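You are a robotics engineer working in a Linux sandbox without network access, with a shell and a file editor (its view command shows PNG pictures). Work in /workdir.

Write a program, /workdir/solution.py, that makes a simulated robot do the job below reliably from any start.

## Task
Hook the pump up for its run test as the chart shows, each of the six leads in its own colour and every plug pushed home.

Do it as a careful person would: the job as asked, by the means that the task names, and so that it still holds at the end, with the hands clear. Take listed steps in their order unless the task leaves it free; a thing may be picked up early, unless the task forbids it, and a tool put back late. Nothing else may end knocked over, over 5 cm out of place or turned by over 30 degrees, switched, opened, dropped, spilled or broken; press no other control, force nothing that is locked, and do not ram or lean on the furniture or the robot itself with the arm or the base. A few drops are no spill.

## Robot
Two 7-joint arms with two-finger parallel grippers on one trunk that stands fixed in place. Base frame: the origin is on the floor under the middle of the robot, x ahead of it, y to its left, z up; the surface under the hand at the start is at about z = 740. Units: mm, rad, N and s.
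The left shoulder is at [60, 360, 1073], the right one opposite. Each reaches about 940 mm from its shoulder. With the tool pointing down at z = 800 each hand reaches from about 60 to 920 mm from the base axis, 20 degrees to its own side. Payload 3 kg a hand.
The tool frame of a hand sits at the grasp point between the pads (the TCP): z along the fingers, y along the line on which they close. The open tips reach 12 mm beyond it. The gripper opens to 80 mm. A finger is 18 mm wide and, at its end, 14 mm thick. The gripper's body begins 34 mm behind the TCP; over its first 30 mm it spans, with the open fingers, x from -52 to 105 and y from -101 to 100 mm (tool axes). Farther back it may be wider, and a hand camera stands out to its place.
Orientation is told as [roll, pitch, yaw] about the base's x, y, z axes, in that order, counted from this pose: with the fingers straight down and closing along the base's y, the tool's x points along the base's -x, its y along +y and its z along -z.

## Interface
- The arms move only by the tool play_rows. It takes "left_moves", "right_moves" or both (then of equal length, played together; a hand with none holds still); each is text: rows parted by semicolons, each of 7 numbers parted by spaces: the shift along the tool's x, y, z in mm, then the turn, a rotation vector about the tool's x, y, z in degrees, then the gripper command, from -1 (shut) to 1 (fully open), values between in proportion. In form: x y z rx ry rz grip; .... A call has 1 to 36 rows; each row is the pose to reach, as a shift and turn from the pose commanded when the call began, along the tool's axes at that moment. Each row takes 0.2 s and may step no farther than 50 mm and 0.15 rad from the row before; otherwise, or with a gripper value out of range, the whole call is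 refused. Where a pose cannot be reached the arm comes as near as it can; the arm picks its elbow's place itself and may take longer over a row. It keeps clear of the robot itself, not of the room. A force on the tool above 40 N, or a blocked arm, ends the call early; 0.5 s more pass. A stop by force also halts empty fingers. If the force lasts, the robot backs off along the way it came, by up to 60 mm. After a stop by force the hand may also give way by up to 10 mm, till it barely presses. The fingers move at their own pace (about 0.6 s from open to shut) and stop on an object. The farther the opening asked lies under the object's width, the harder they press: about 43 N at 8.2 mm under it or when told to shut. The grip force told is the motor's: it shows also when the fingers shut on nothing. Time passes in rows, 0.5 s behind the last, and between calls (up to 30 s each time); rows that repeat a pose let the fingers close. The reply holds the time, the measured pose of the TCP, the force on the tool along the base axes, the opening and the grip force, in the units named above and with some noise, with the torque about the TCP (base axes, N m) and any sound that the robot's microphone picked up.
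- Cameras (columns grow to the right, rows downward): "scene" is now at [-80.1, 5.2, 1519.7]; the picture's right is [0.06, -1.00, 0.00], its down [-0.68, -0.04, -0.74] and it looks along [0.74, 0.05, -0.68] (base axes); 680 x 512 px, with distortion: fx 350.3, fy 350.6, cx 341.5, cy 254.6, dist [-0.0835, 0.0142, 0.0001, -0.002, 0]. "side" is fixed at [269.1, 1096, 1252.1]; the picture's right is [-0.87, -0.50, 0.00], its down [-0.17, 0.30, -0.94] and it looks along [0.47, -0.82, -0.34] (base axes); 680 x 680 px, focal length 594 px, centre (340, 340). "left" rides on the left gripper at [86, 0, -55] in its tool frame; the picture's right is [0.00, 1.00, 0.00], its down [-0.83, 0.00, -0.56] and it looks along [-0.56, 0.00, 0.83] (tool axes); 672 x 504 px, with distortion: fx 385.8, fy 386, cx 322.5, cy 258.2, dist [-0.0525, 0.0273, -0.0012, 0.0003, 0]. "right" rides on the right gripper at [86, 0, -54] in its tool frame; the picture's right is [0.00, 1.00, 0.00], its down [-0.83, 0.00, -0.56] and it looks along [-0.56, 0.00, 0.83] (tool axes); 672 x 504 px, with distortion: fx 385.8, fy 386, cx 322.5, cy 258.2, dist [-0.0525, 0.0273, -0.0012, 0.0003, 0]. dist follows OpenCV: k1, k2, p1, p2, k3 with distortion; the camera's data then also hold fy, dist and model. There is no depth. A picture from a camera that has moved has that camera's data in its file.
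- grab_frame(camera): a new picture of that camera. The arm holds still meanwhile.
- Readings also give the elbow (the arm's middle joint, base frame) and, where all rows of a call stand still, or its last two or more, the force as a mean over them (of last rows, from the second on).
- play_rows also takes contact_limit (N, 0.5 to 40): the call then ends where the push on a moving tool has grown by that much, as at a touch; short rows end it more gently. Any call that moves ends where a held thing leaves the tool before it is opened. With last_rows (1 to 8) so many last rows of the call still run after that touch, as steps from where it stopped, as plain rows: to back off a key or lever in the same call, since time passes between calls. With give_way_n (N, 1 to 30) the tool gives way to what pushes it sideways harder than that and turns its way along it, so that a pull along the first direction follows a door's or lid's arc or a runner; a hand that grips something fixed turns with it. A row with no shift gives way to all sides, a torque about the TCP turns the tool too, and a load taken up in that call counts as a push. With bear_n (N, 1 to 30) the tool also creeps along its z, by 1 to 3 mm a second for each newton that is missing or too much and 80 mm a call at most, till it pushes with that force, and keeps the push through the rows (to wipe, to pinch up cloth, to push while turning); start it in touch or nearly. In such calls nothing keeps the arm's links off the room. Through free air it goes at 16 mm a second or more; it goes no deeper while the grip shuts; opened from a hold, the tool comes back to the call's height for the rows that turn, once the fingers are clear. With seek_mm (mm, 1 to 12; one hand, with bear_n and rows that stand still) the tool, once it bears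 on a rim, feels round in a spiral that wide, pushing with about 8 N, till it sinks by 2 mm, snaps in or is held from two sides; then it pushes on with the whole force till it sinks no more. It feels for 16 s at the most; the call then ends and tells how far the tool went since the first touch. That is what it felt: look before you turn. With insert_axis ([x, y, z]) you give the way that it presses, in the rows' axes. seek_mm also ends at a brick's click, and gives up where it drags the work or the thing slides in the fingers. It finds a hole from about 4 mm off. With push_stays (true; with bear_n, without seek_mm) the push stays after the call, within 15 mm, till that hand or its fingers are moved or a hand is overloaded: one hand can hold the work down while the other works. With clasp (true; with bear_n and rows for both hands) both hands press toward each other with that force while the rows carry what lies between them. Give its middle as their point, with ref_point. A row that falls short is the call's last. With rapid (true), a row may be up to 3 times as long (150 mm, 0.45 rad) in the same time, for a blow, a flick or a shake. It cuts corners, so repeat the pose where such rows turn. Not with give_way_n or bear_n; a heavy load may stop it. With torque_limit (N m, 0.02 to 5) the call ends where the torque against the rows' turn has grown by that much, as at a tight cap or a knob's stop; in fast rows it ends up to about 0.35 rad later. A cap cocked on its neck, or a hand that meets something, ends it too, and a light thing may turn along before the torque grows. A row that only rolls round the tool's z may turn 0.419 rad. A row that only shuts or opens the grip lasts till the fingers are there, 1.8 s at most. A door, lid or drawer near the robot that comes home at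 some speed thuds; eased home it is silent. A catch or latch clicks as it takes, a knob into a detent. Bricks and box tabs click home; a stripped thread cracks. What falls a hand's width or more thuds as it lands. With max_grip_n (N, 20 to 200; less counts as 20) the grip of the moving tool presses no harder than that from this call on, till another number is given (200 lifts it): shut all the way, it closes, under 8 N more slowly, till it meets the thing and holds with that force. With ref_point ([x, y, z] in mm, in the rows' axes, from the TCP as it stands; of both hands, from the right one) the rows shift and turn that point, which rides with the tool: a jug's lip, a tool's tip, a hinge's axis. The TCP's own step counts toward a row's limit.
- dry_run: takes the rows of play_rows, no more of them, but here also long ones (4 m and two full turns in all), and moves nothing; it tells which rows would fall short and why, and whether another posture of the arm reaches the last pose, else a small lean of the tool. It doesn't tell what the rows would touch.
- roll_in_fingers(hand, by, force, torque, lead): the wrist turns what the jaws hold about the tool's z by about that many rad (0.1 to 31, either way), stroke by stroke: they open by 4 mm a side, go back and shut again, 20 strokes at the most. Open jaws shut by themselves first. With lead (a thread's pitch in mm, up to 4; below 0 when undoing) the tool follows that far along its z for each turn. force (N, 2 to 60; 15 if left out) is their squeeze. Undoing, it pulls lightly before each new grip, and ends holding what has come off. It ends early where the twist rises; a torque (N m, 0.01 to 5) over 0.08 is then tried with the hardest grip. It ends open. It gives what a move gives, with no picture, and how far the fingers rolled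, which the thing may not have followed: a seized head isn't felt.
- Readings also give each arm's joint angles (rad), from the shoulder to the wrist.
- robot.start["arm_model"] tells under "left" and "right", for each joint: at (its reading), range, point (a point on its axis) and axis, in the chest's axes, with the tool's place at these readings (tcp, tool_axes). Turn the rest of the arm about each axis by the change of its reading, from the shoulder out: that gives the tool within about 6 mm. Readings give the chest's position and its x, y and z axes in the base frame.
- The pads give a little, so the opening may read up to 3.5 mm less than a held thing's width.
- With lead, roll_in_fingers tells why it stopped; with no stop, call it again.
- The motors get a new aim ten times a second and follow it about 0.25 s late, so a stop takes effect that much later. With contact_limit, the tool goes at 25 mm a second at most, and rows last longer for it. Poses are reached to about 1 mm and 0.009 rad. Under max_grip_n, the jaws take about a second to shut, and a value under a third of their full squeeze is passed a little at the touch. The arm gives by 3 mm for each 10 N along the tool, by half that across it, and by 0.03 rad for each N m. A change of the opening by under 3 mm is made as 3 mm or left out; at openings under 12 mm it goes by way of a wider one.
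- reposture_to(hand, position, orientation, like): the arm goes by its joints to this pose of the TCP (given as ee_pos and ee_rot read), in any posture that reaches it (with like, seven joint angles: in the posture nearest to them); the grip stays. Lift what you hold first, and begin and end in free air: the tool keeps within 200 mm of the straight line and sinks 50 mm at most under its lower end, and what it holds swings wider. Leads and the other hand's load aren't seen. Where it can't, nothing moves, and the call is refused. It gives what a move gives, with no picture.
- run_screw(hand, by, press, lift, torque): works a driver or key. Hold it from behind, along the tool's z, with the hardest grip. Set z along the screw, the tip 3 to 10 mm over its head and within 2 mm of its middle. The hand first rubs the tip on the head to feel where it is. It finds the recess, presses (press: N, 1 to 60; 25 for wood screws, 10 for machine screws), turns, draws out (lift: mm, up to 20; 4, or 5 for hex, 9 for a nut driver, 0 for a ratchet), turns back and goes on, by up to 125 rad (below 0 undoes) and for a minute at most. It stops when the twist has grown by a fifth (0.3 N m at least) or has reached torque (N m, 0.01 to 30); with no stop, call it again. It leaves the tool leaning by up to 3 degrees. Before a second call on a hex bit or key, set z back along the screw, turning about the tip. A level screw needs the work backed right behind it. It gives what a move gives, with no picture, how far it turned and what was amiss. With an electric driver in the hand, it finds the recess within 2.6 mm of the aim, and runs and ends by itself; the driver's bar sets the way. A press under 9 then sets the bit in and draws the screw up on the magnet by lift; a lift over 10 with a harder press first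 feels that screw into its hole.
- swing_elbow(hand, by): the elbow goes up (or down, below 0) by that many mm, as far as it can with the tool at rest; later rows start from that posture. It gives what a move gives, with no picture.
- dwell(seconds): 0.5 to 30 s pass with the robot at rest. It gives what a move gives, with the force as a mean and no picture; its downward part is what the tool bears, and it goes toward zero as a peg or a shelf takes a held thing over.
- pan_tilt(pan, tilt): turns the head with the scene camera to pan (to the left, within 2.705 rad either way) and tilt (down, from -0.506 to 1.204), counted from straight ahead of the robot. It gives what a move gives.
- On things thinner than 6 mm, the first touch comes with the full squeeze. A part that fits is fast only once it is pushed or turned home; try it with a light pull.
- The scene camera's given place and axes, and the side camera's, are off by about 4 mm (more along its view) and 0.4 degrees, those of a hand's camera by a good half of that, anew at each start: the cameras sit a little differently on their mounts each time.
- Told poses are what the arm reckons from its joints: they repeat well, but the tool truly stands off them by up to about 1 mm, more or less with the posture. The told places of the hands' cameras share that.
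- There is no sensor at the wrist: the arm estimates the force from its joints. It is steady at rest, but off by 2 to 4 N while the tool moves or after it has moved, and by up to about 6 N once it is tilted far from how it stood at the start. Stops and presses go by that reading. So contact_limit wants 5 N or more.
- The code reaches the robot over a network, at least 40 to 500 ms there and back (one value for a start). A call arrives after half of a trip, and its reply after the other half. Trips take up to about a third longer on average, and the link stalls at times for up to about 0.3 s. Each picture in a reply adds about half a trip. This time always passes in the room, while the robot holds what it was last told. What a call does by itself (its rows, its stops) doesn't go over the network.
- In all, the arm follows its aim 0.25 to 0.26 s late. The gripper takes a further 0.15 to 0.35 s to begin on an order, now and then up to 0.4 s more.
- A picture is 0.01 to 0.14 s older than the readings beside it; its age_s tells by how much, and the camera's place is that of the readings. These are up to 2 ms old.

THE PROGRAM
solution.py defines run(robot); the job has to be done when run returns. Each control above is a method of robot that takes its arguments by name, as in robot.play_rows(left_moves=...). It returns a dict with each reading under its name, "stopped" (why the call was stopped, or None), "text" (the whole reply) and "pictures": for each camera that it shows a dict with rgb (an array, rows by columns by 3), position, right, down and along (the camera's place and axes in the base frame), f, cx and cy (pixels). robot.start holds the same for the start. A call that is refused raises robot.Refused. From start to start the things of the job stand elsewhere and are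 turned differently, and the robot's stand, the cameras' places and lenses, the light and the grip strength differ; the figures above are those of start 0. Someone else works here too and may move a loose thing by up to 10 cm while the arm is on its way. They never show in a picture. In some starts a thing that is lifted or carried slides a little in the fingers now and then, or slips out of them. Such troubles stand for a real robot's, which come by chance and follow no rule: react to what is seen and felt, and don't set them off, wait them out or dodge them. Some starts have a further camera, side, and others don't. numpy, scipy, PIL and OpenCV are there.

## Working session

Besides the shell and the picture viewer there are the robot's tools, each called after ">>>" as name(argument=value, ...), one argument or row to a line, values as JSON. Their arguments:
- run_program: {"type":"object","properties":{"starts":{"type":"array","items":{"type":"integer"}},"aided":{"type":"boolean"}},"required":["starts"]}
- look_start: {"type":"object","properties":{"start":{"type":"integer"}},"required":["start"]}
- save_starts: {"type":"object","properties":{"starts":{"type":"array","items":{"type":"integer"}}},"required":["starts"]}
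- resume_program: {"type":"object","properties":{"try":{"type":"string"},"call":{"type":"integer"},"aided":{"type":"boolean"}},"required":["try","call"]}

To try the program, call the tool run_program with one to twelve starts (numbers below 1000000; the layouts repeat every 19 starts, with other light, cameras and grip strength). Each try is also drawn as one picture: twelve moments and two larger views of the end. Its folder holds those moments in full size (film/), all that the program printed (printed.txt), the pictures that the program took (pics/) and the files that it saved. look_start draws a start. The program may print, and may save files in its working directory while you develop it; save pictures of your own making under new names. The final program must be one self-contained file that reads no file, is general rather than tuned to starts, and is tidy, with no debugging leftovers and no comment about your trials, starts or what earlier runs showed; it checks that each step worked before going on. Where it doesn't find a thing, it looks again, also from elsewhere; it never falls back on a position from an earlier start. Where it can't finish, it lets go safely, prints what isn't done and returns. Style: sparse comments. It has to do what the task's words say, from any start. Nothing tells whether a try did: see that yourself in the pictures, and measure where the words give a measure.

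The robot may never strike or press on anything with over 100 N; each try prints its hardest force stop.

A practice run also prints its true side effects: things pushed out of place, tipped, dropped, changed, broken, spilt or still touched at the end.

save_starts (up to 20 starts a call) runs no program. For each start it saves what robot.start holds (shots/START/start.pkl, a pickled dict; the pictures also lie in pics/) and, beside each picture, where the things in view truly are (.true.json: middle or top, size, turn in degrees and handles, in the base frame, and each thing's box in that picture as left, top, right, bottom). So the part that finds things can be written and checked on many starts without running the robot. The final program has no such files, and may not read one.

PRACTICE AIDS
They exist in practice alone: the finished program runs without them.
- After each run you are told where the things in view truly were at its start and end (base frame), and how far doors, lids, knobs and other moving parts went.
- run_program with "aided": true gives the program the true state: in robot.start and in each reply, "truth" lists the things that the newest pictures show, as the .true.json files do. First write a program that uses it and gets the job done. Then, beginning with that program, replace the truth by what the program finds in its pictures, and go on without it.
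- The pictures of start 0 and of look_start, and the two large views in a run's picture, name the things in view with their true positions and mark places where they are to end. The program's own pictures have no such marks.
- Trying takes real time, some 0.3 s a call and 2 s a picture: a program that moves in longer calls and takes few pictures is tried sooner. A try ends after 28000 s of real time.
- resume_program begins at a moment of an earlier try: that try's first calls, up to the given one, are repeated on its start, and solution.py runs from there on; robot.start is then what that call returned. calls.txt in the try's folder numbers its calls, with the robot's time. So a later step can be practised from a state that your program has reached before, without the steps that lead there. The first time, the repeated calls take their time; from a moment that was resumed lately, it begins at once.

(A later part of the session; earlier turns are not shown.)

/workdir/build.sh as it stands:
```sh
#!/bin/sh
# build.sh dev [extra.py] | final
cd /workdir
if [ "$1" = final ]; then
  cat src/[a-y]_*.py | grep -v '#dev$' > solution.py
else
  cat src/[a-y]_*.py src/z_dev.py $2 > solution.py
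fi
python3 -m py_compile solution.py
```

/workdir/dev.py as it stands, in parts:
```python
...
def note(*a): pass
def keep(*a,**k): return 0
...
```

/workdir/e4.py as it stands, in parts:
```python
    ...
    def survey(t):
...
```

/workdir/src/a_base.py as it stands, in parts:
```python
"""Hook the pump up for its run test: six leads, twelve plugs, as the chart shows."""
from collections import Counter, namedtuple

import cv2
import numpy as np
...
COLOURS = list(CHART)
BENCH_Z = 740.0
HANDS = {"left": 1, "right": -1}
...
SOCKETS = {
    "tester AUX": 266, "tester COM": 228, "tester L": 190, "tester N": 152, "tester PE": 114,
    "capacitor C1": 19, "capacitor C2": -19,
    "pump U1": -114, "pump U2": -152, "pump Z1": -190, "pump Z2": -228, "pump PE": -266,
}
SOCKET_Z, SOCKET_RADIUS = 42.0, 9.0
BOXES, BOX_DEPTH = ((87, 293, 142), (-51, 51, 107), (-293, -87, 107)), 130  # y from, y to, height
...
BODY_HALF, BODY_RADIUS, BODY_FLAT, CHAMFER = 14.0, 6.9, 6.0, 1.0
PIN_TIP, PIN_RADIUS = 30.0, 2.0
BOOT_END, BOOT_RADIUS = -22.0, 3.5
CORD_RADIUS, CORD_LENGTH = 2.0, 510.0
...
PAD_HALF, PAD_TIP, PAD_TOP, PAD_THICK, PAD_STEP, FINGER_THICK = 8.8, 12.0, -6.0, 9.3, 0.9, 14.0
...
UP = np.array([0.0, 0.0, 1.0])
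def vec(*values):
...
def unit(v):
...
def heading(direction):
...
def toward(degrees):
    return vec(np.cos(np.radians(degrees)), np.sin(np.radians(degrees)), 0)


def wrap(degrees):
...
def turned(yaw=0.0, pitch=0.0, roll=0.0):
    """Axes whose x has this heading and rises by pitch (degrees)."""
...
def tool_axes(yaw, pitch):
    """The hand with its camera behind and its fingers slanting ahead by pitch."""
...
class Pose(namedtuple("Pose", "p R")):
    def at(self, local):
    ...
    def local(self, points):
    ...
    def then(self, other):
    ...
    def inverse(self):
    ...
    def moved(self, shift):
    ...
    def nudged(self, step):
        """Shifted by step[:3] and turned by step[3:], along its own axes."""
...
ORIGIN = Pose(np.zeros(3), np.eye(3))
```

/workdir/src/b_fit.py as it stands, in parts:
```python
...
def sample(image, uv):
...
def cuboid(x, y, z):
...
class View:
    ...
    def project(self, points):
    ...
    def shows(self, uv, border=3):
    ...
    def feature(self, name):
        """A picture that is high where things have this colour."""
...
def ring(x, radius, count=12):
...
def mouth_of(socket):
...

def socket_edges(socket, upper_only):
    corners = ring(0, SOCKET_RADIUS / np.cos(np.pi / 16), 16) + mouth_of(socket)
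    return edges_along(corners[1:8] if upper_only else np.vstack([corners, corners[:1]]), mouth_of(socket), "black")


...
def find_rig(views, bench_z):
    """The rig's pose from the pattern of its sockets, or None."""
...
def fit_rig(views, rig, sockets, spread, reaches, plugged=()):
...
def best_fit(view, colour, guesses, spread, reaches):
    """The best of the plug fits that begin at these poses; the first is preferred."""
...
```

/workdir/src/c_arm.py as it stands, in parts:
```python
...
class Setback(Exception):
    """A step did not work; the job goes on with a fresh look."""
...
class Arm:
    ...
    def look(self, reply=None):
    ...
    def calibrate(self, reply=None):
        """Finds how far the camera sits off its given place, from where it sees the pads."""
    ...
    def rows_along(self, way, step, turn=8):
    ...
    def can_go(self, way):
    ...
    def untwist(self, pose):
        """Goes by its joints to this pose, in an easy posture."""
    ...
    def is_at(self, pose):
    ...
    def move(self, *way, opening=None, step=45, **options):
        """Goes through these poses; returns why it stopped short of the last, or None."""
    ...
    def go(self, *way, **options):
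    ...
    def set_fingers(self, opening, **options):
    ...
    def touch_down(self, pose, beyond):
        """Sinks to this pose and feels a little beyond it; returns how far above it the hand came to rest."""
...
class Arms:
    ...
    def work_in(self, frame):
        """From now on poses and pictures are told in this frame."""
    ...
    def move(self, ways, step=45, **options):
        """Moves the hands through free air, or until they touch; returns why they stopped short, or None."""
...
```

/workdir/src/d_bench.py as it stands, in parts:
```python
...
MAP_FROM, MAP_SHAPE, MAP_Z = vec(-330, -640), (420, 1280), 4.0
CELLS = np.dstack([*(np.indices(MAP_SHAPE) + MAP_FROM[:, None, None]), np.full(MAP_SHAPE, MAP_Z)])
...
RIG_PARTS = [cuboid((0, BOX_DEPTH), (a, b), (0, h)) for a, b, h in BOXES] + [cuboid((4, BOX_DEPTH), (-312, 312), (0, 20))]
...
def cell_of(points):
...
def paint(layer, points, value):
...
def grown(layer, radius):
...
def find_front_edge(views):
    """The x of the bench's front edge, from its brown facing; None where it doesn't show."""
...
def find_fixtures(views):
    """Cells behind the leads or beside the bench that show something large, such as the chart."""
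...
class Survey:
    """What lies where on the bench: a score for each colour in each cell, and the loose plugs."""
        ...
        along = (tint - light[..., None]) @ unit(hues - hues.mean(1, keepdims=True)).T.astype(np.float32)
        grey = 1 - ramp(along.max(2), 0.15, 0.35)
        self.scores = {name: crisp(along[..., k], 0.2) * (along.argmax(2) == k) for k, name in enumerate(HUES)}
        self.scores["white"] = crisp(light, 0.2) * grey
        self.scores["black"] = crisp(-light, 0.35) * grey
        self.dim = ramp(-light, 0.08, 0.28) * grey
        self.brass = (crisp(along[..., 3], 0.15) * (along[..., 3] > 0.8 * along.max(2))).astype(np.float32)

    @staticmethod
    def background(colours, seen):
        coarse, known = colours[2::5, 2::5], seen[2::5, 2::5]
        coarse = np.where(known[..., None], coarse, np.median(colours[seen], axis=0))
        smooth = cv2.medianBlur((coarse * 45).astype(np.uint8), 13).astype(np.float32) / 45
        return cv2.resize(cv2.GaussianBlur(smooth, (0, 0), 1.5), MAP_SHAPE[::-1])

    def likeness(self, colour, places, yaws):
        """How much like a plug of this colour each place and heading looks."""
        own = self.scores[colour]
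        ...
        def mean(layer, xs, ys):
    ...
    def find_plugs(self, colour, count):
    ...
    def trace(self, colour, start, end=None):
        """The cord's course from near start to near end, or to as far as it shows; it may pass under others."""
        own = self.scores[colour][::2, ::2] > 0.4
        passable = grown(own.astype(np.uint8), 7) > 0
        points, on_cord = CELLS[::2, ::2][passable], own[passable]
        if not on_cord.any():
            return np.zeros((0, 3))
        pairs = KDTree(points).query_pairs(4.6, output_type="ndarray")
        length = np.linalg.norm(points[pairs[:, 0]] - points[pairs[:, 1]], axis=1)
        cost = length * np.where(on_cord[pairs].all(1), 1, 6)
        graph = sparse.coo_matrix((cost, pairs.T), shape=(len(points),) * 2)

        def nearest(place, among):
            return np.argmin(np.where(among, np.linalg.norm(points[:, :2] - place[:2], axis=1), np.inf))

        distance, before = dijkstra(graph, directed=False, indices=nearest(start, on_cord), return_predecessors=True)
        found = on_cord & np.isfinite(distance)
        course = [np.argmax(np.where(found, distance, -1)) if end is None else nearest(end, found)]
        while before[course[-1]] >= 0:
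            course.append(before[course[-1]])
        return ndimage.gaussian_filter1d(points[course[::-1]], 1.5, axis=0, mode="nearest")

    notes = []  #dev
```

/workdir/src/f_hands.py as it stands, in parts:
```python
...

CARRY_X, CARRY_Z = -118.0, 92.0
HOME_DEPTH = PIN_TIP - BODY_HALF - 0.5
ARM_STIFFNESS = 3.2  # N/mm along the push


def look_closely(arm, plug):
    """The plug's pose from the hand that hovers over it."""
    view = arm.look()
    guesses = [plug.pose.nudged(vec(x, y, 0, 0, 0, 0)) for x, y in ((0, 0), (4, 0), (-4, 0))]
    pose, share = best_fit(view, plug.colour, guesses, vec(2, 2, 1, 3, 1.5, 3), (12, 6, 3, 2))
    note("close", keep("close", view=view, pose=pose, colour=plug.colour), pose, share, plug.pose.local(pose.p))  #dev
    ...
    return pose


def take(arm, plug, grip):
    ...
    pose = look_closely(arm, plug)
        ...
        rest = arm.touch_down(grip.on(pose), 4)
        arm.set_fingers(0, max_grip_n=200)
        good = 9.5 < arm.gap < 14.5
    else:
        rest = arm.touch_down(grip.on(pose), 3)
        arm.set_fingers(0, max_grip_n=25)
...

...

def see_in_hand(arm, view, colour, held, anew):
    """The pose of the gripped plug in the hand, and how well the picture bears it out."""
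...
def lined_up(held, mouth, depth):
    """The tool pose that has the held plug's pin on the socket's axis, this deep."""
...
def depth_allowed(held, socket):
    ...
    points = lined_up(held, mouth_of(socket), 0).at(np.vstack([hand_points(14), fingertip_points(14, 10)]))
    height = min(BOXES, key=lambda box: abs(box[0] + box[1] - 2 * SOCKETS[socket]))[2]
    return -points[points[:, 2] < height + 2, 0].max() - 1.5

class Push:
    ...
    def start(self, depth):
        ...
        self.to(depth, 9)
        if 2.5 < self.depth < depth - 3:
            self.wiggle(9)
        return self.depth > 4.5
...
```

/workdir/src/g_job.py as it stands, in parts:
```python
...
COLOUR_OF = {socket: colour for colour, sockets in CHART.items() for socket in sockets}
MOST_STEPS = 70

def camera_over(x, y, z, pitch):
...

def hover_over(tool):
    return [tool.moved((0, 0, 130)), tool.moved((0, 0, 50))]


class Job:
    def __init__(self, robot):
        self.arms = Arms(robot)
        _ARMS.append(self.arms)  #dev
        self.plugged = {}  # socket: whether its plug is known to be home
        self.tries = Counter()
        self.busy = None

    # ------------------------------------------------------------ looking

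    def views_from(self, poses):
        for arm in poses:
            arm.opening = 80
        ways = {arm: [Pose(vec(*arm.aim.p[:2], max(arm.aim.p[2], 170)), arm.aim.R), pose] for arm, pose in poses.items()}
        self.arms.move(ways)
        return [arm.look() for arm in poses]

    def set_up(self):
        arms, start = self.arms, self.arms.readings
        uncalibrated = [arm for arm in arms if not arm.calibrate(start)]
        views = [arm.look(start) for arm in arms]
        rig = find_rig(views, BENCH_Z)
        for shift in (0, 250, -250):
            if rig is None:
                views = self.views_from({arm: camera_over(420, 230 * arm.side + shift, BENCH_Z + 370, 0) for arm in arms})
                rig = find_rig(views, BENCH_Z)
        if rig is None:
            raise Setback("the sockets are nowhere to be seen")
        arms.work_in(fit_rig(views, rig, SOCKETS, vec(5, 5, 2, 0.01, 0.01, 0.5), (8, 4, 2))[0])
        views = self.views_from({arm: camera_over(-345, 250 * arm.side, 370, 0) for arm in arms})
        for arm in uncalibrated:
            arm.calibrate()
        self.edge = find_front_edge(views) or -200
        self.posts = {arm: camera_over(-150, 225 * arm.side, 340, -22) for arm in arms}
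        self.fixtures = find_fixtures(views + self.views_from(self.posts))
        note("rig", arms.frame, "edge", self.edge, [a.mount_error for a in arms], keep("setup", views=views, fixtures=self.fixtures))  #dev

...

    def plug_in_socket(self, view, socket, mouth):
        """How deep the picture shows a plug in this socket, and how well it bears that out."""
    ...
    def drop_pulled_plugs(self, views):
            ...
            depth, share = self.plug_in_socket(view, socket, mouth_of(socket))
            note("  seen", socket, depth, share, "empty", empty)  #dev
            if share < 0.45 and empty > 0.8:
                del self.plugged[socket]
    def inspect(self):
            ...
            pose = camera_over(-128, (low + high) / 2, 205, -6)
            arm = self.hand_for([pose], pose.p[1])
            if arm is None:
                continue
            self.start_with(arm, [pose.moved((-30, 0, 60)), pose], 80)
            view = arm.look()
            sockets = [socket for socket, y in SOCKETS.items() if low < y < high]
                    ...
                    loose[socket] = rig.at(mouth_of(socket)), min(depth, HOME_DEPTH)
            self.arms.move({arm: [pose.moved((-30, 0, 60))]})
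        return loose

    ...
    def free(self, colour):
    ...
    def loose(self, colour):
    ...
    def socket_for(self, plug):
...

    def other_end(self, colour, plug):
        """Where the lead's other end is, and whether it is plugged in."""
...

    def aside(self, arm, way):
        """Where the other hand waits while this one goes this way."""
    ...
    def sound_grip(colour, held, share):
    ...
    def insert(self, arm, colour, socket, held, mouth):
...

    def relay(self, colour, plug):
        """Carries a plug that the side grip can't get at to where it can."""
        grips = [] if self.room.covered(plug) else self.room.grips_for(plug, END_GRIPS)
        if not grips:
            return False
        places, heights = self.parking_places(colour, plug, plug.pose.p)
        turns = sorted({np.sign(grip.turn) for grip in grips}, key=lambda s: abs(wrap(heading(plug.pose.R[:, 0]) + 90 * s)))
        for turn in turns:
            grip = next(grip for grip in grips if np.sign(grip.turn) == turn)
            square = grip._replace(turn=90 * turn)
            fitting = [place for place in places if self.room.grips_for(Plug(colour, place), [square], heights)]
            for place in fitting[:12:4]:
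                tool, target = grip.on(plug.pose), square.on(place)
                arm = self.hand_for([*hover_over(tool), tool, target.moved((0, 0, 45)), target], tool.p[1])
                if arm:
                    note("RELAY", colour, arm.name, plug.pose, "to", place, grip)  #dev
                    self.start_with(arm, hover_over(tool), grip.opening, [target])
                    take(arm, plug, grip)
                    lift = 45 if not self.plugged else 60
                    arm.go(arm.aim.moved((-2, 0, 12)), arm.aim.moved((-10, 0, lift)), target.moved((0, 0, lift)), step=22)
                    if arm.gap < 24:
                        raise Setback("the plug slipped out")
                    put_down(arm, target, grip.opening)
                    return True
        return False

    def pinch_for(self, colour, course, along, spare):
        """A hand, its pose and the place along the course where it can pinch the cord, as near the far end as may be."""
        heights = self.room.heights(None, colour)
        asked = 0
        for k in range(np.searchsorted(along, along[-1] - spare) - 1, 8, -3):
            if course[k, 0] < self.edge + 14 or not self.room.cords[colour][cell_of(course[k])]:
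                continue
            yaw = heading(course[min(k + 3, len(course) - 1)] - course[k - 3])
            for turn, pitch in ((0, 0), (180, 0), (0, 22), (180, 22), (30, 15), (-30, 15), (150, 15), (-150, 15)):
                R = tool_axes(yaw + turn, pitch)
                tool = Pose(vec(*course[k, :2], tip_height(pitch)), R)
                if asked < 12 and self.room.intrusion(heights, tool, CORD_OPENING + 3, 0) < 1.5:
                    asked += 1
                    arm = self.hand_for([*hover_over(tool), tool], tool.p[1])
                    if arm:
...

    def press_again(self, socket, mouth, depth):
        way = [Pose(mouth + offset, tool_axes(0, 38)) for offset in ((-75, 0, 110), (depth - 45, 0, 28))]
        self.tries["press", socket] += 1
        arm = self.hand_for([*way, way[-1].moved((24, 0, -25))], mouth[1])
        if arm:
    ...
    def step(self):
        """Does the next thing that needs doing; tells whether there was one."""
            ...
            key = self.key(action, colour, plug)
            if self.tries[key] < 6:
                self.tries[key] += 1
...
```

```bash
cd /workdir; cp -r src src_v1; cat > src/e_grips.py <<'E'
# ---------------------------------------------------------------- where a hand has room

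SIDE_OPENING, END_OPENING, CORD_OPENING = 20.0, 37.0, 22.0
END_REACH = PAD_TIP + BOOT_RADIUS - 0.2
CLEAR, ON_A_CORD = 1.5, 4.6  # how deep a hand may reach into the map of heights


def grid(x, y, z):
    return cuboid(np.atleast_1d(x), np.atleast_1d(y), np.atleast_1d(z))


def fingertip_points(opening, closed):
    """The fingertips' lower surface, swept from open to closed, in tool axes."""
    across = np.arange(closed / 2 + 2, opening / 2 + FINGER_THICK + 0.1, 2)
    across = np.append(across, -across)
    return np.vstack([grid((9, 7, 4, 0, -4, -9), across, PAD_TIP), grid((9, -9), across, (8, 3, -4))])


def hand_points(opening):
    """The rest of the hand's lower surface: finger roots, body, rear block, camera and wrist."""
    roots = [grid((-11, 11), side * (opening / 2 + out), z) for side in (1, -1) for out, z in ((20, -14), (27, -25))]
    body = grid((-19, 19), np.linspace(-101, 101, 30), (-37, -65))
    block = [grid(x, (-16, 0, 16), z) for x, z in ((-30, -45.5), (-38, -45.5), (-46, -45.5), (-53, -45.5), (-53, -84))]
    camera = [grid(x, np.linspace(-15, 15, 5), z) for x, z in ((74, -62), (83, -56), (92.5, -50), (99, -58), (110, -72))]
    wrist = [ring(z, radius, 24)[:, ::-1] for z, radius in ((-115, 84), (-150, 84), (-200, 60), (-260, 60))]
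    return np.vstack([*roots, body, *block, *camera, *wrist])


def tip_height(pitch):
    """How high the TCP is when the fingertips stand on the bench."""
    return PAD_HALF * np.sin(np.radians(pitch)) + PAD_TIP * np.cos(np.radians(pitch))


class SideGrip(namedtuple("SideGrip", "pitch back")):
    """From behind the plug, on the sides of its body, back mm behind its middle: ready to plug in."""
    opening, closed = SIDE_OPENING, 2 * BODY_RADIUS + 2

    def on(self, plug):
        yaw = heading(plug.R[:, 0])
        return Pose(vec(*(plug.p - self.back * toward(yaw))[:2], tip_height(self.pitch)), tool_axes(yaw, self.pitch))


class EndGrip(namedtuple("EndGrip", "turn pitch offset")):
    """Across the plug, on the ends of its body above pin and boot: needs little room, but only carries."""
    opening, closed = END_OPENING, 2 * BODY_HALF

    def on(self, plug):
        R = tool_axes(heading(plug.R[:, 0]) + self.turn, self.pitch)
        return Pose(plug.p - R @ vec(self.offset, 0, END_REACH), R)


# The tester is tall enough to meet the hand's rear block, unless the hand leans back further.
TESTER_GRIPS = [SideGrip(33, 11), SideGrip(30, 8), SideGrip(27, 10)]
SIDE_GRIPS = [SideGrip(29, 8), SideGrip(26, 8)]
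END_GRIPS = [EndGrip(side * 90 + skew, pitch, offset) for skew in (0, -6, 6, -12, 12)
             for pitch, offset in ((30, 4), (31, 0), (34, -3), (35.3, -5)) for side in (1, -1)]


def footprint(pose, margin=0.0):
    return pose.at(grid((BOOT_END - margin, PIN_TIP + margin), (-BODY_RADIUS - margin, BODY_RADIUS + margin), 0))


class Room:
    """The heights of what stands and lies on the bench."""

    def __init__(self, survey, plugs, plugged, fixtures):
        self.survey, self.plugs = survey, plugs
        tall = np.where(fixtures, 300, 0).astype(np.float32)
        for part in RIG_PARTS[::-1]:
            paint(tall, part, part[:, 2].max())
        for socket in plugged:
            paint(tall, mouth_of(socket) + grid((-48, -1), (-8, 8), 0), SOCKET_Z + 7)
        self.tall = np.where(grown(tall, 1) > 0, grown(tall, 1) + 3, 0)
        self.cords = {colour: score > 0.5 for colour, score in survey.scores.items()}
        beside_others = grown(np.any([self.cords[c] for c in COLOURS if c != "black"], 0).astype(np.uint8), 2)
        self.cords["black"] &= (beside_others == 0) & (grown(self.tall, 7) < 100)

    def heights(self, without_plug=None, without_cord=None):
        low = np.any([cells for colour, cells in self.cords.items() if colour != without_cord], 0)
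        low = low.astype(np.float32) * 2 * CORD_RADIUS
        if without_plug:
            own = np.zeros(MAP_SHAPE, np.uint8)
            paint(own, footprint(without_plug.pose, 4), 1)
            low[(own > 0) & (self.cords[without_plug.colour] | self.cords["black"])] = 0
            paint(low, without_plug.pose.at(grid((10, PIN_TIP + 3), (-4, 4), 0)), 0)
        for plug in self.plugs:
            if plug is not without_plug:
                paint(low, plug.pose.at(grid((BOOT_END, PIN_TIP), (-2, 2), 0)), 9)
                paint(low, plug.pose.at(grid((-BODY_HALF, BODY_HALF), (-6, 6), 0)), 2 * BODY_FLAT)
        return np.maximum(low, self.tall)

    @staticmethod
    def intrusion(heights, tool, opening, closed):
        """How deep (mm) the hand in this pose reaches into things."""
        points = tool.at(np.vstack([fingertip_points(opening, closed), hand_points(opening)]))
        under = heights[cell_of(points)]
        depth = np.sort(np.where(under > 0, under - points[:, 2], 0))
        return max(depth[-2], depth[-1] - 4, 0)

    def passable(self, rows):
        return all(self.intrusion(self.tall, row, END_OPENING, 0) == 0 for row in rows)

    def grips_for(self, pose, grips, heights, allowed=CLEAR):
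        return [g for g in grips if self.intrusion(heights, g.on(pose), g.opening, g.closed) < allowed]

    def covered(self, plug):
        """Whether another lead's cord lies across the plug's body."""
        cells = cell_of(plug.pose.at(grid(np.arange(-15, 16), (-2, 0, 2), 0)))
        return sum(np.sum(score[cells] > 0.5) for c, score in self.survey.scores.items() if c != plug.colour) > 8

    def crowding(self, heights, places, ahead):
        """A cost for each of these places and directions, by how near other things would be to a plug there."""
        to_cord, to_plug = (ndimage.distance_transform_edt(heights < level) for level in (1, 8))
        along = places[:, None] + np.arange(-24, 31, 6)[:, None] * ahead[:, None]
        return (0.16 * np.maximum(30 - to_cord[cell_of(along[:, :7])].min(1), 0)
                + 0.4 * np.maximum(30 - to_plug[cell_of(along)].min(1), 0) + 9 * ~self.survey.seen[cell_of(places)])


E
python3 - <<'E'
p='/workdir/src/d_bench.py'; s=open(p).read()
s=s.replace('''        return ndimage.gaussian_filter1d(points[course[::-1]], 1.5, axis=0, mode="nearest")
''','''        course = ndimage.gaussian_filter1d(points[course[::-1]], 1.5, axis=0, mode="nearest")
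        along = np.append(0, np.cumsum(np.linalg.norm(np.diff(course, axis=0), axis=1)))
        return np.stack([np.interp(np.arange(along[-1] + 1), along, values) for values in course.T], 1)

    def crossings(self, colour, course):
        """How far along its course other cords lie over this one."""
        cells = cell_of(course)
        others = np.max([score[cells] for name, score in self.scores.items() if name != colour], 0)
        hidden = (others > 0.5) & (self.scores[colour][cells] < 0.3)
        starts = np.flatnonzero(hidden[1:] & ~hidden[:-1])
        return starts[np.diff(starts, prepend=-99) > 15]
''')
s=s.replace('''"""The cord's course from near start to near end, or to as far as it shows; it may pass under others."""''','''"""The cord's course, a point each mm, from near start to near end or to as far as it shows."""''')
open(p,'w').write(s)

p='/workdir/src/f_hands.py'; s=open(p).read()
a=s.index('def look_closely'); b=s.index('def see_in_hand')
s=s[:a]+'''def hover_over(tool):
    return [tool.moved((-15, 0, 165)), tool.moved((-12, 0, 50))]


def look_closely(arm, plug):
    """The plug's pose from the hand that hovers over it."""
    view = arm.look()
    offsets = (0, 0, 0, 0), (4, 0, 0, 0), (-4, 0, 0, 0), (0, 0, 3, 0), (0, 0, 2, np.radians(30))
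    guesses = [plug.pose.nudged(vec(*offset, 0, 0)) for offset in offsets]
    pose, share = best_fit(view, plug.colour, guesses, vec(2, 2, 1.3, 6, 3, 3), (12, 6, 3, 2))
    note("close", keep("close", view=view, pose=pose, colour=plug.colour), pose, share, plug.pose.local(pose.p))  #dev
    if share < (0.4 if plug.colour == "black" else 0.45):
        raise Setback("the plug isn't where it was seen")
    return pose


def take(arm, plug, grip, above_cords=False):
    """Grips the plug that the hand hovers over; returns its pose in the hand."""
    pose = look_closely(arm, plug)
    if isinstance(grip, SideGrip):
        rest = arm.touch_down(grip.on(pose), 4)
        if above_cords and rest < 2.2:
            arm.go(arm.pose.moved((0, 0, 3)))
        arm.set_fingers(0, max_grip_n=200)
        good = 9.5 < arm.gap < 14
    else:
        rest = arm.touch_down(grip.on(pose), 3)
        arm.set_fingers(0, max_grip_n=25)
        good = 24 < arm.gap < 31
    note("took", grip, "rest", rest, "z", arm.pose.p[2] - grip.on(pose).p[2], "gap", arm.gap, "above" * above_cords)  #dev
    if not good:
        raise Setback("the fingers didn't close on the plug")
    return arm.pose.inverse().then(pose)


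def take_cord(arm, colour, tool):
    """Pinches the cord that the hand hovers over, near this pose."""
    view = arm.look()
    shifts = np.arange(-16, 17)[:, None] * tool.R[:, 1]
    strip = vec(*tool.p[:2], CORD_RADIUS + 1) + np.arange(-4, 5)[:, None] * np.cross(tool.R[:, 1], UP)
    profile = sample(view.feature(colour), view.project(shifts[:, None] + strip)).mean(1)
    ridge = ndimage.uniform_filter1d(profile - np.median(profile), 3) * (1 - np.linalg.norm(shifts, axis=1) / 30)
    note("cord", keep("cord", view=view, tool=tool, colour=colour), ridge.max(), ridge.argmax() - 16)  #dev
    if ridge.max() < 0.08:
        raise Setback("the cord isn't where it was seen")
    rest = arm.touch_down(tool.moved(shifts[ridge.argmax()]), 4)
    arm.set_fingers(0, max_grip_n=25)
    note("pinched", rest, arm.gap)  #dev
    if not 0.8 < arm.gap < 5:
        raise Setback("the fingers didn't close on the cord")


def put_down(arm, pose, opening):
    arm.go(pose.moved((0, 0, 35)), step=CARRY_STEP)
    arm.touch_down(pose, 1)
    arm.set_fingers(opening)
    arm.go(arm.aim.moved((0, 0, 25)), arm.aim.moved((-12, 0, 90)))


'''+s[b:]
s=s.replace("CARRY_X, CARRY_Z = -118.0, 92.0","CARRY_X, CARRY_Z, CARRY_STEP = -118.0, 92.0, 18")
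s=s.replace("ARM_STIFFNESS = 3.2  # N/mm along the push","ARM_STIFFNESS, ARM_STIFFNESS_ACROSS = 3.2, 6.0  # N/mm")
s=s.replace("        if 2.5 < self.depth < depth - 3:\n","        if 1 < self.depth < depth - 4:\n")
s=s.replace('''    arm.set_fingers(0, max_grip_n=200)
    if not 9.5 < arm.gap < 14.5:
        raise Setback("the plug is gone from its socket")
    snapped''','''    free = arm.force
    arm.set_fingers(0, max_grip_n=200)
    if not 9.5 < arm.gap < 14.5:
        raise Setback("the plug is gone from its socket")
    note("regrip", depth, arm.gap, arm.force - free)  #dev
    arm.go(arm.aim.moved(np.clip((arm.force - free) * (0, 1, 1) / ARM_STIFFNESS_ACROSS, -3, 3)))
    snapped''')
open(p,'w').write(s)
E
python3 - <<'E'
p='/workdir/src/g_job.py'; s=open(p).read()
a=s.index('def hover_over'); b=s.index('class Job')
s=s[:a]+s[b:]
s=s.replace("MOST_STEPS = 70","MOST_STEPS, MOST_TRIES = 80, 6")

a=s.index('    def views_from'); b=s.index('    def plug_in_socket')
s=s[:a]+'''    def rest(self, arm):
        return self.arms.frame.inverse().then(camera_over(385, 450 * arm.side, BENCH_Z + 400, 0))

    def post(self, arm, x, y, pitch):
        """A pose for looking at the bench, y mm to the arm's own side of the rig's middle, or as near as it reaches."""
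        y = max(y, 20 - arm.side * self.arms.frame.p[1])
        return camera_over(x, y * arm.side, 350, pitch)

    def views_from(self, poses):
        for arm in poses:
            arm.opening = 80
        ways = {arm: [Pose(vec(*arm.aim.p[:2], max(arm.aim.p[2], 170)), arm.aim.R), pose] for arm, pose in poses.items()}
        if self.arms.move(ways):
            for arm, pose in poses.items():
                if not arm.is_at(pose):
                    note("UNTWIST", arm.name, arm.pose, pose)  #dev
                    arm.untwist(self.rest(arm))
            self.arms.move({arm: [pose] for arm, pose in poses.items()})
        return [arm.look() for arm in poses]

    def set_up(self):
        arms, start = self.arms, self.arms.readings
        uncalibrated = [arm for arm in arms if not arm.calibrate(start)]
        views = [arm.look(start) for arm in arms]
        rig = find_rig(views, BENCH_Z)
        for shift in (0, 200, -200):
            if rig is None:
                views = self.views_from({arm: camera_over(420, 230 * arm.side + shift, BENCH_Z + 370, 0) for arm in arms})
                rig = find_rig(views, BENCH_Z)
        if rig is None:
            raise Setback("the sockets are nowhere to be seen")
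        arms.work_in(fit_rig(views, rig, SOCKETS, vec(5, 5, 2, 0.01, 0.01, 0.5), (8, 4, 2))[0])
        views = self.views_from({arm: self.post(arm, -345, 250, 0) for arm in arms})
        for arm in uncalibrated:
            arm.calibrate()
        self.edge = find_front_edge(views) or -200
        self.posts = {arm: self.post(arm, -190, 235, -15) for arm in arms}
        self.fixtures = find_fixtures(views + self.views_from(self.posts))
        note("rig", arms.frame, "edge", self.edge, [a.mount_error for a in arms], keep("setup", views=views, fixtures=self.fixtures))  #dev

    def look_over(self):
        """Finds the loose plugs, from further poses too if some are missing."""
        views = self.views_from(self.posts)
        self.drop_pulled_plugs(views)
        self.survey_from(views)
        if len(self.plugs) + len(self.plugged) < len(SOCKETS):
            views += self.views_from({arm: self.post(arm, -250, 420, -8) for arm in self.arms})
            self.survey_from(views)
        note("survey", keep("survey", views=views, plugged=dict(self.plugged), edge=self.edge, fixtures=self.fixtures), len(self.plugs), "loose", len(self.plugged), "in")  #dev

    def survey_from(self, views):
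        standing = [mouth_of(socket) + cuboid((-44, 0), (-9, 9), (-8, 8)) for socket in self.plugged]
        self.survey = Survey(views, ~self.fixtures & (CELLS[..., 0] > self.edge - 18), standing)
        self.plugs = [plug for colour in COLOURS for plug in self.survey.find_plugs(colour, len(self.free(colour)))]
        self.room = Room(self.survey, self.plugs, self.plugged, self.fixtures)

'''+s[b:]
s=s.replace('''            note("  seen", socket, depth, share, "empty", empty)  #dev
''','''            if share < 0.55 or depth < 13.5: note("  seen", socket, depth, share, "empty", empty)  #dev
''')
s=s.replace('''            arm = self.hand_for([pose], pose.p[1])
            if arm is None:
                continue
            self.start_with(arm, [pose.moved((-30, 0, 60)), pose], 80)
''','''            way = [pose.moved((-30, 0, 60)), pose]
            arm = self.hand_for(way, pose.p[1])
            if arm is None:
                continue
            self.start_with(arm, way, 80)
''')
s=s.replace("            self.arms.move({arm: [pose.moved((-30, 0, 60))]})\n","            arm.go(way[0])\n")

a=s.index('    def aside('); b=s.index('    @staticmethod\n    def sound_grip')
s=s[:a]+'''    def course_to(self, colour, plug):
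        """The cord's course from the lead's other end to this plug, or to where it is lost from sight."""
        other, _ = self.other_end(colour, plug)
        if other is None:
            ends = self.survey.trace(colour, plug.pose.p if plug else vec(CARRY_X, 0, 0))
            other = ends[-1] if len(ends) else np.zeros(3)
        return self.survey.trace(colour, other, plug and plug.pose.at((BOOT_END, 0, 0)))

    def burden(self, plug):
        """How much the cords that lie over its own would be disturbed if this plug were lifted."""
        course = self.course_to(plug.colour, plug)
        return sum((self.survey.crossings(plug.colour, course) / len(course)) ** 2) if len(course) else 0

    def hand_for(self, way, y):
        """The hand that can go this way, by preference the one on the side of y."""
        for arm in sorted(self.arms, key=lambda arm: -arm.side * self.arms.frame.at((0, y, 0))[1]):
            in_range = all(arm.side * self.arms.frame.at(pose.p)[1] > -260 for pose in way)
            if in_range and self.room.passable(arm.rows_along(way, 25, 10)) and arm.can_go(way):
                return arm
        return None

    def start_with(self, arm, way, opening, later=()):
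        """Sets one hand on its way, and takes the other aside if they would come close."""
        self.busy, arm.opening = arm, opening
        idle = self.arms.other(arm)
        if min(idle.side * (idle.aim.p[1] - pose.p[1]) for pose in (*way, *later)) < 370:
            idle.go(self.rest(idle))
        arm.go(way[0])
        arm.go(*way[1:], step=25)

    def side_grip(self, plug):
        """The side grip that has room at this plug, if any, and whether cords lie in its way."""
        grips = TESTER_GRIPS if self.socket_for(plug).startswith("tester") else SIDE_GRIPS
        heights = self.room.heights(plug)
        for allowed in () if self.room.covered(plug) else (CLEAR, ON_A_CORD):
            for grip in self.room.grips_for(plug.pose, grips, heights, allowed):
                return grip, allowed > CLEAR
        return None, True

    def open_places(self, step):
        return grid(np.arange(self.edge + 28, CARRY_X + 3, step / 2), np.arange(-480, 481, step), BODY_FLAT)

    def place_cost(self, socket, heights, places, ahead):
        """How ill these places and directions suit a plug that waits to go into this socket."""
        x, y = places[:, 0], places[:, 1]
        own_y, socket_y = (self.arms.frame.at(points)[..., 1] for points in (places, mouth_of(socket)))
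        reached = [(side * socket_y > -140) & (side * own_y > np.where(side * ahead[:, 1] > 0, -20, -140))
                   for side in HANDS.values()]
        return (self.room.crowding(heights, places, ahead) + 5 * ~np.any(reached, 0)
                + 0.06 * np.maximum(self.edge + 50 - x, 0) + 0.2 * np.maximum(x - CARRY_X, 0)
                + 0.025 * np.maximum(x + 165, 0) * (np.abs(y) < 300) + 0.005 * np.maximum(220 - np.abs(y), 0))

    def parking_places(self, plug, heights):
        """Poses in which the plug would lie free for the side grip, best first."""
        here, spots = plug.pose.p, self.open_places(12)
        places = np.vstack([spots, spots])
        yaws = np.repeat((84, -84), len(spots))
        ahead = toward(yaws)
        other, anchored = self.other_end(plug.colour, plug)
        other = plug.pose.at((-CORD_LENGTH, 0, 0)) if other is None else other
        span, reach = np.linalg.norm((places - other)[:, :2], axis=1), CORD_LENGTH - 45 * anchored + 15
        cost = (self.place_cost(self.socket_for(plug), heights, places, ahead)
                + 0.002 * np.linalg.norm(places - here, axis=1) + 0.008 * np.abs(wrap(yaws - heading(plug.pose.R[:, 0])))
                + 0.01 * np.maximum(min(np.linalg.norm(here - other), reach - 30) - span, 0)
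                + 1.5 * (np.sum(ahead * (places - other), 1) < 0))
        trail = places[:, None] + np.linspace(0.06, 0.5, 23)[:, None] * (other - places)[:, None]
        for neighbour in self.plugs:
            if neighbour.colour != plug.colour:
                cost += 0.04 * np.maximum(30 - np.linalg.norm((trail - neighbour.pose.p)[..., :2], axis=2).min(1), 0)
        twin = next((p for p in self.loose(plug.colour) if p is not plug and self.in_the_way(p)), None)
        if twin:
            away = np.sign(twin.pose.p[1] - here[1])
            apart = np.linalg.norm(places[:, None] - spots, axis=2) * (away * (spots[:, 1] - places[:, 1:2]) > 0)
            later = self.place_cost(self.socket_for(twin), heights, spots, toward(np.full(len(spots), 84 * away)))
            cost += np.min(later + 0.01 * np.maximum(510 - apart, 0) + 9 * (apart > CORD_LENGTH + 35), axis=1)
        cost += (1 if anchored else 0.008 if twin else 0.05) * np.maximum(span - reach, 0)
        for _ in range(8):
            best = np.argmin(cost)
            note("   park", places[best], yaws[best], cost[best])  #dev
            yield Pose(places[best], turned(yaws[best]))
            cost[(np.linalg.norm(places - places[best], axis=1) < 30) & (yaws == yaws[best])] = np.inf

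    def in_the_way(self, plug):
        """Whether the plug lies so near the boxes that it must be moved before leads hang over it."""
        return plug.pose.p[0] > -104 and self.side_grip(plug)[0] is None

    def choices(self):
        """The steps that could come next, most fitting first."""
        steps = []
        for colour in COLOURS:
            plugs = self.loose(colour)
            missing, begun = len(self.free(colour)) - len(plugs), len(self.free(colour)) == 1
            if missing:
                course = self.course_to(colour, None)
                off_bench = len(course) and course[-1, 0] < self.edge + 20
                steps.append((0 if off_bench else 9 if begun else 14, self.pull_out, colour, None))
            grips, burdens = [self.side_grip(plug) for plug in plugs], [self.burden(plug) for plug in plugs]
            trouble = sum(2 * (grip is None) + 0.7 * crowded for grip, crowded in grips) + 0.7 * sum(burdens) + 3 * missing
            inmost = min([abs(plug.pose.p[1]) for plug in plugs], default=0)
            hindmost = max([plug.pose.p[0] for plug in plugs], default=0)
            rank = 7 if begun else 10 + trouble + inmost / 250 - 1.2 * (colour == "black") - (hindmost > -104)
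            for plug, (grip, crowded), burden in zip(plugs, grips, burdens):
                if grip:
                    other, _ = self.other_end(colour, plug)
                    span = 0 if other is None else np.linalg.norm(mouth_of(self.socket_for(plug)) - (70, 0, 0) - other)
                    steps.append((rank + max(span - 420, 0) / 100 - 0.3 * crowded, self.plug_in, colour, plug))
                if self.in_the_way(plug):
                    moving = 2 + plug.pose.p[0] / 100 + 0.4 * burden
                else:
                    moving = (10 if begun else 13) + 0.5 * burden + (2.5 - crowded if grip else 0)
                steps += [(moving, self.relay, colour, plug), (moving + 4, self.pull_out, colour, plug)]
        return sorted(steps, key=lambda step: step[0] + 1.8 * self.tries[self.key(*step[1:])])

    def key(self, action, colour, plug):
        return action.__name__, colour, plug and self.socket_for(plug), len(self.free(colour))

    # ------------------------------------------------------------ the steps: each returns False if it can't begin

    def plug_in(self, colour, plug):
        socket = self.socket_for(plug)
        grip, crowded = self.side_grip(plug)
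        mouth, tool = mouth_of(socket), grip.on(plug.pose)
        low, high, _ = box_of(socket)
        inward = np.sign((low + high) / 2 - mouth[1])
        facing = tool_axes(0, grip.pitch)
        showing = Pose(mouth + (-100, 57 * inward, 22), facing)
        lifted = Pose(vec(min(tool.p[0], CARRY_X), tool.p[1], CARRY_Z), tool.R)
        carry = [lifted, Pose(vec(CARRY_X, showing.p[1], CARRY_Z), facing), showing]
        home = Pose(mouth + (-30, 0, 30), facing)
        arm = self.hand_for([*hover_over(tool), tool, tool.moved((0, 0, 45)), *carry, home], (tool.p[1] + mouth[1]) / 2)
        if arm is None:
            return False
        note("PLUG IN", colour, socket, arm.name, plug.pose, grip, "crowded" * crowded)  #dev
        self.start_with(arm, hover_over(tool), grip.opening, [showing, home])
        held = take(arm, plug, grip, crowded)
        taken = arm.aim
        arm.go(taken.moved((0, 0, 45)), *carry, step=CARRY_STEP)
        view = arm.look()
        rig, share = fit_rig([view], ORIGIN, [socket], vec(0.01, 2, 2, 0.01, 0.01, 0.01), (8, 4, 2))
        mouth = rig.at(mouth) if share > 0.55 else mouth
        note("mouth", mouth - mouth_of(socket), share, "F", arm.force)  #dev
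        held, share = see_in_hand(arm, view, colour, held, True)
        if self.sound_grip(colour, held, share):
            arm.go(lined_up(held, mouth, -45).moved((0, 0, 18)), lined_up(held, mouth, -12).moved((0, 0, 12)), step=12)
            if self.insert(arm, colour, socket, held, mouth):
                return True
            arm.go(arm.aim.moved((-20, 0, 20)), step=12)
        arm.go(*carry[1::-1], step=CARRY_STEP)
        put_down(arm, taken, grip.opening)
        raise Setback("the plug sat badly in the fingers")

'''+s[b:]

a=s.index('    def relay('); b=s.index('    def press_again')
s=s[:a]+'''    def relay(self, colour, plug):
        """Carries a plug that the side grip can't get at to where it can."""
        grips = [] if self.room.covered(plug) else self.room.grips_for(plug.pose, END_GRIPS, self.room.heights(plug))
        by_side = {np.sign(grip.turn): grip for grip in grips[::-1]}
        grips = sorted(by_side.values(), key=lambda grip: abs(wrap(heading(plug.pose.R[:, 0]) + grip.turn)))
        heights = self.room.heights(plug, colour)
        for place in self.parking_places(plug, heights) if grips else ():
            for grip in grips if self.room.grips_for(place, SIDE_GRIPS, heights, ON_A_CORD) else ():
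                square = grip._replace(turn=90 * np.sign(grip.turn))
                tool, target = grip.on(plug.pose), square.on(place)
                carry = [tool.moved((-3, 0, 14)), tool.moved((-16, 0, 60)), target.moved((0, 0, 65))]
                fits = self.room.grips_for(place, [square], heights, ON_A_CORD)
                arm = fits and self.hand_for([*hover_over(tool), tool, *carry, target], tool.p[1])
                if arm:
                    note("RELAY", colour, arm.name, plug.pose, "to", place, grip)  #dev
                    self.start_with(arm, hover_over(tool), grip.opening, [target])
                    take(arm, plug, grip)
                    arm.go(arm.aim.moved((-3, 0, 14)), *carry[1:], step=CARRY_STEP)
                    if arm.gap < 24:
                        raise Setback("the plug slipped out")
                    put_down(arm, target, grip.opening)
                    return True
        return False

    def pinches(self, colour, course):
        """Places along the course and hand poses that have room to pinch the cord there, from the far end back."""
        heights = self.room.heights(None, colour)
        k = len(course) - 20
        while k > 30:
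            found = False
            if course[k, 0] > self.edge + 12 and self.room.cords[colour][cell_of(course[k])]:
                yaw = heading(course[k + 7] - course[k - 7])
                for turn, pitch in ((0, 0), (180, 0), (0, 22), (180, 22), (30, 20), (-30, 20), (150, 20), (-150, 20)):
                    tool = Pose(vec(*course[k, :2], tip_height(pitch)), tool_axes(yaw + turn, pitch))
                    if self.room.intrusion(heights, tool, CORD_OPENING + 3, 0) < CLEAR:
                        found = True
                        yield k, tool
            k -= 40 if found else 5

    def pull_out(self, colour, plug):
        """Draws a plug that is hidden, hemmed in or off the bench into the open by its cord."""
        course = self.course_to(colour, plug)
        anchored = self.other_end(colour, plug)[1]
        socket = self.socket_for(plug) if plug else self.unmatched_socket(colour)
        heights = self.room.heights(plug, colour)
        targets = self.open_places(16)
        for k, tool in islice(self.pinches(colour, course), 10):
            end = plug.pose.p if plug else course[-1]
            tail = (len(course) if plug else np.clip(CORD_LENGTH, len(course), len(course) + 120)) - k - BOOT_END
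            lift = min(0.6 * tail, 100)
            trailing, gap = np.sqrt(tail ** 2 - lift ** 2), np.linalg.norm((end - targets)[:, :2], axis=1)
            ahead = unit((end - targets) * (1, 1, 0))
            cost = (self.place_cost(socket, heights, targets + trailing * ahead, ahead)
                    + 0.1 * np.maximum(trailing + 40 - gap, 0) + 0.012 * np.linalg.norm(targets - tool.p, axis=1)
                    + (1 if anchored else 0.03) * np.maximum(np.linalg.norm(targets - course[0], axis=1) - k + 15, 0))
            target = targets[np.argmin(cost)]
            way = [tool.moved((0, 0, 14)), Pose(vec(*target[:2], 14 + lift), tool.R), Pose(vec(*target[:2], 26), tool.R)]
            arm = self.hand_for([*hover_over(tool), tool, *way], tool.p[1])
            if arm:
                note("PULL", colour, arm.name, "pinch", tool, "tail", tail, "traced", len(course), "to", target, cost.min(), end)  #dev
                self.start_with(arm, hover_over(tool), CORD_OPENING, way)
                take_cord(arm, colour, tool)
                if arm.move(*way, step=15, contact_limit=14):
                    raise Setback("the cord didn't follow")
                arm.set_fingers(CORD_OPENING)
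                arm.go(arm.aim.moved((0, 0, 90)))
                return True
        return False

'''+s[b:]
s=s.replace('''    def other_end(self''','''    def unmatched_socket(self, colour):
        return (self.free(colour) * 2)[len(self.loose(colour))]

    def other_end(self''')
s=s.replace("if self.tries[key] < 6:","if self.tries[key] < MOST_TRIES:")
s=s.replace('''        arm = self.hand_for([*way, way[-1].moved((24, 0, -25))], mouth[1])''','''        arm = self.hand_for(way, mouth[1])''')
open(p,'w').write(s)

p='/workdir/src/a_base.py'; s=open(p).read()
s=s.replace("from collections import Counter, namedtuple\n","from collections import Counter, namedtuple\nfrom itertools import islice\n")
s=s.replace("    return vec(np.cos(np.radians(degrees)), np.sin(np.radians(degrees)), 0)","    angle = np.radians(degrees)\n    return np.stack([np.cos(angle), np.sin(angle), 0 * angle], -1)")
open(p,'w').write(s)
p='/workdir/src/b_fit.py'; s=open(p).read()
s=s.replace('''def socket_edges(''','''def box_of(socket):
    return next(box for box in BOXES if box[0] < SOCKETS[socket] < box[1])


def socket_edges(''')
open(p,'w').write(s)
p='/workdir/src/f_hands.py'; s=open(p).read()
s=s.replace('''    height = min(BOXES, key=lambda box: abs(box[0] + box[1] - 2 * SOCKETS[socket]))[2]
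    return -points[points[:, 2] < height + 2, 0].max() - 1.5''','''    return -points[points[:, 2] < box_of(socket)[2] + 2, 0].max() - 1.5''')
open(p,'w').write(s)
E
./build.sh dev && echo ok
```

```text
ok
```

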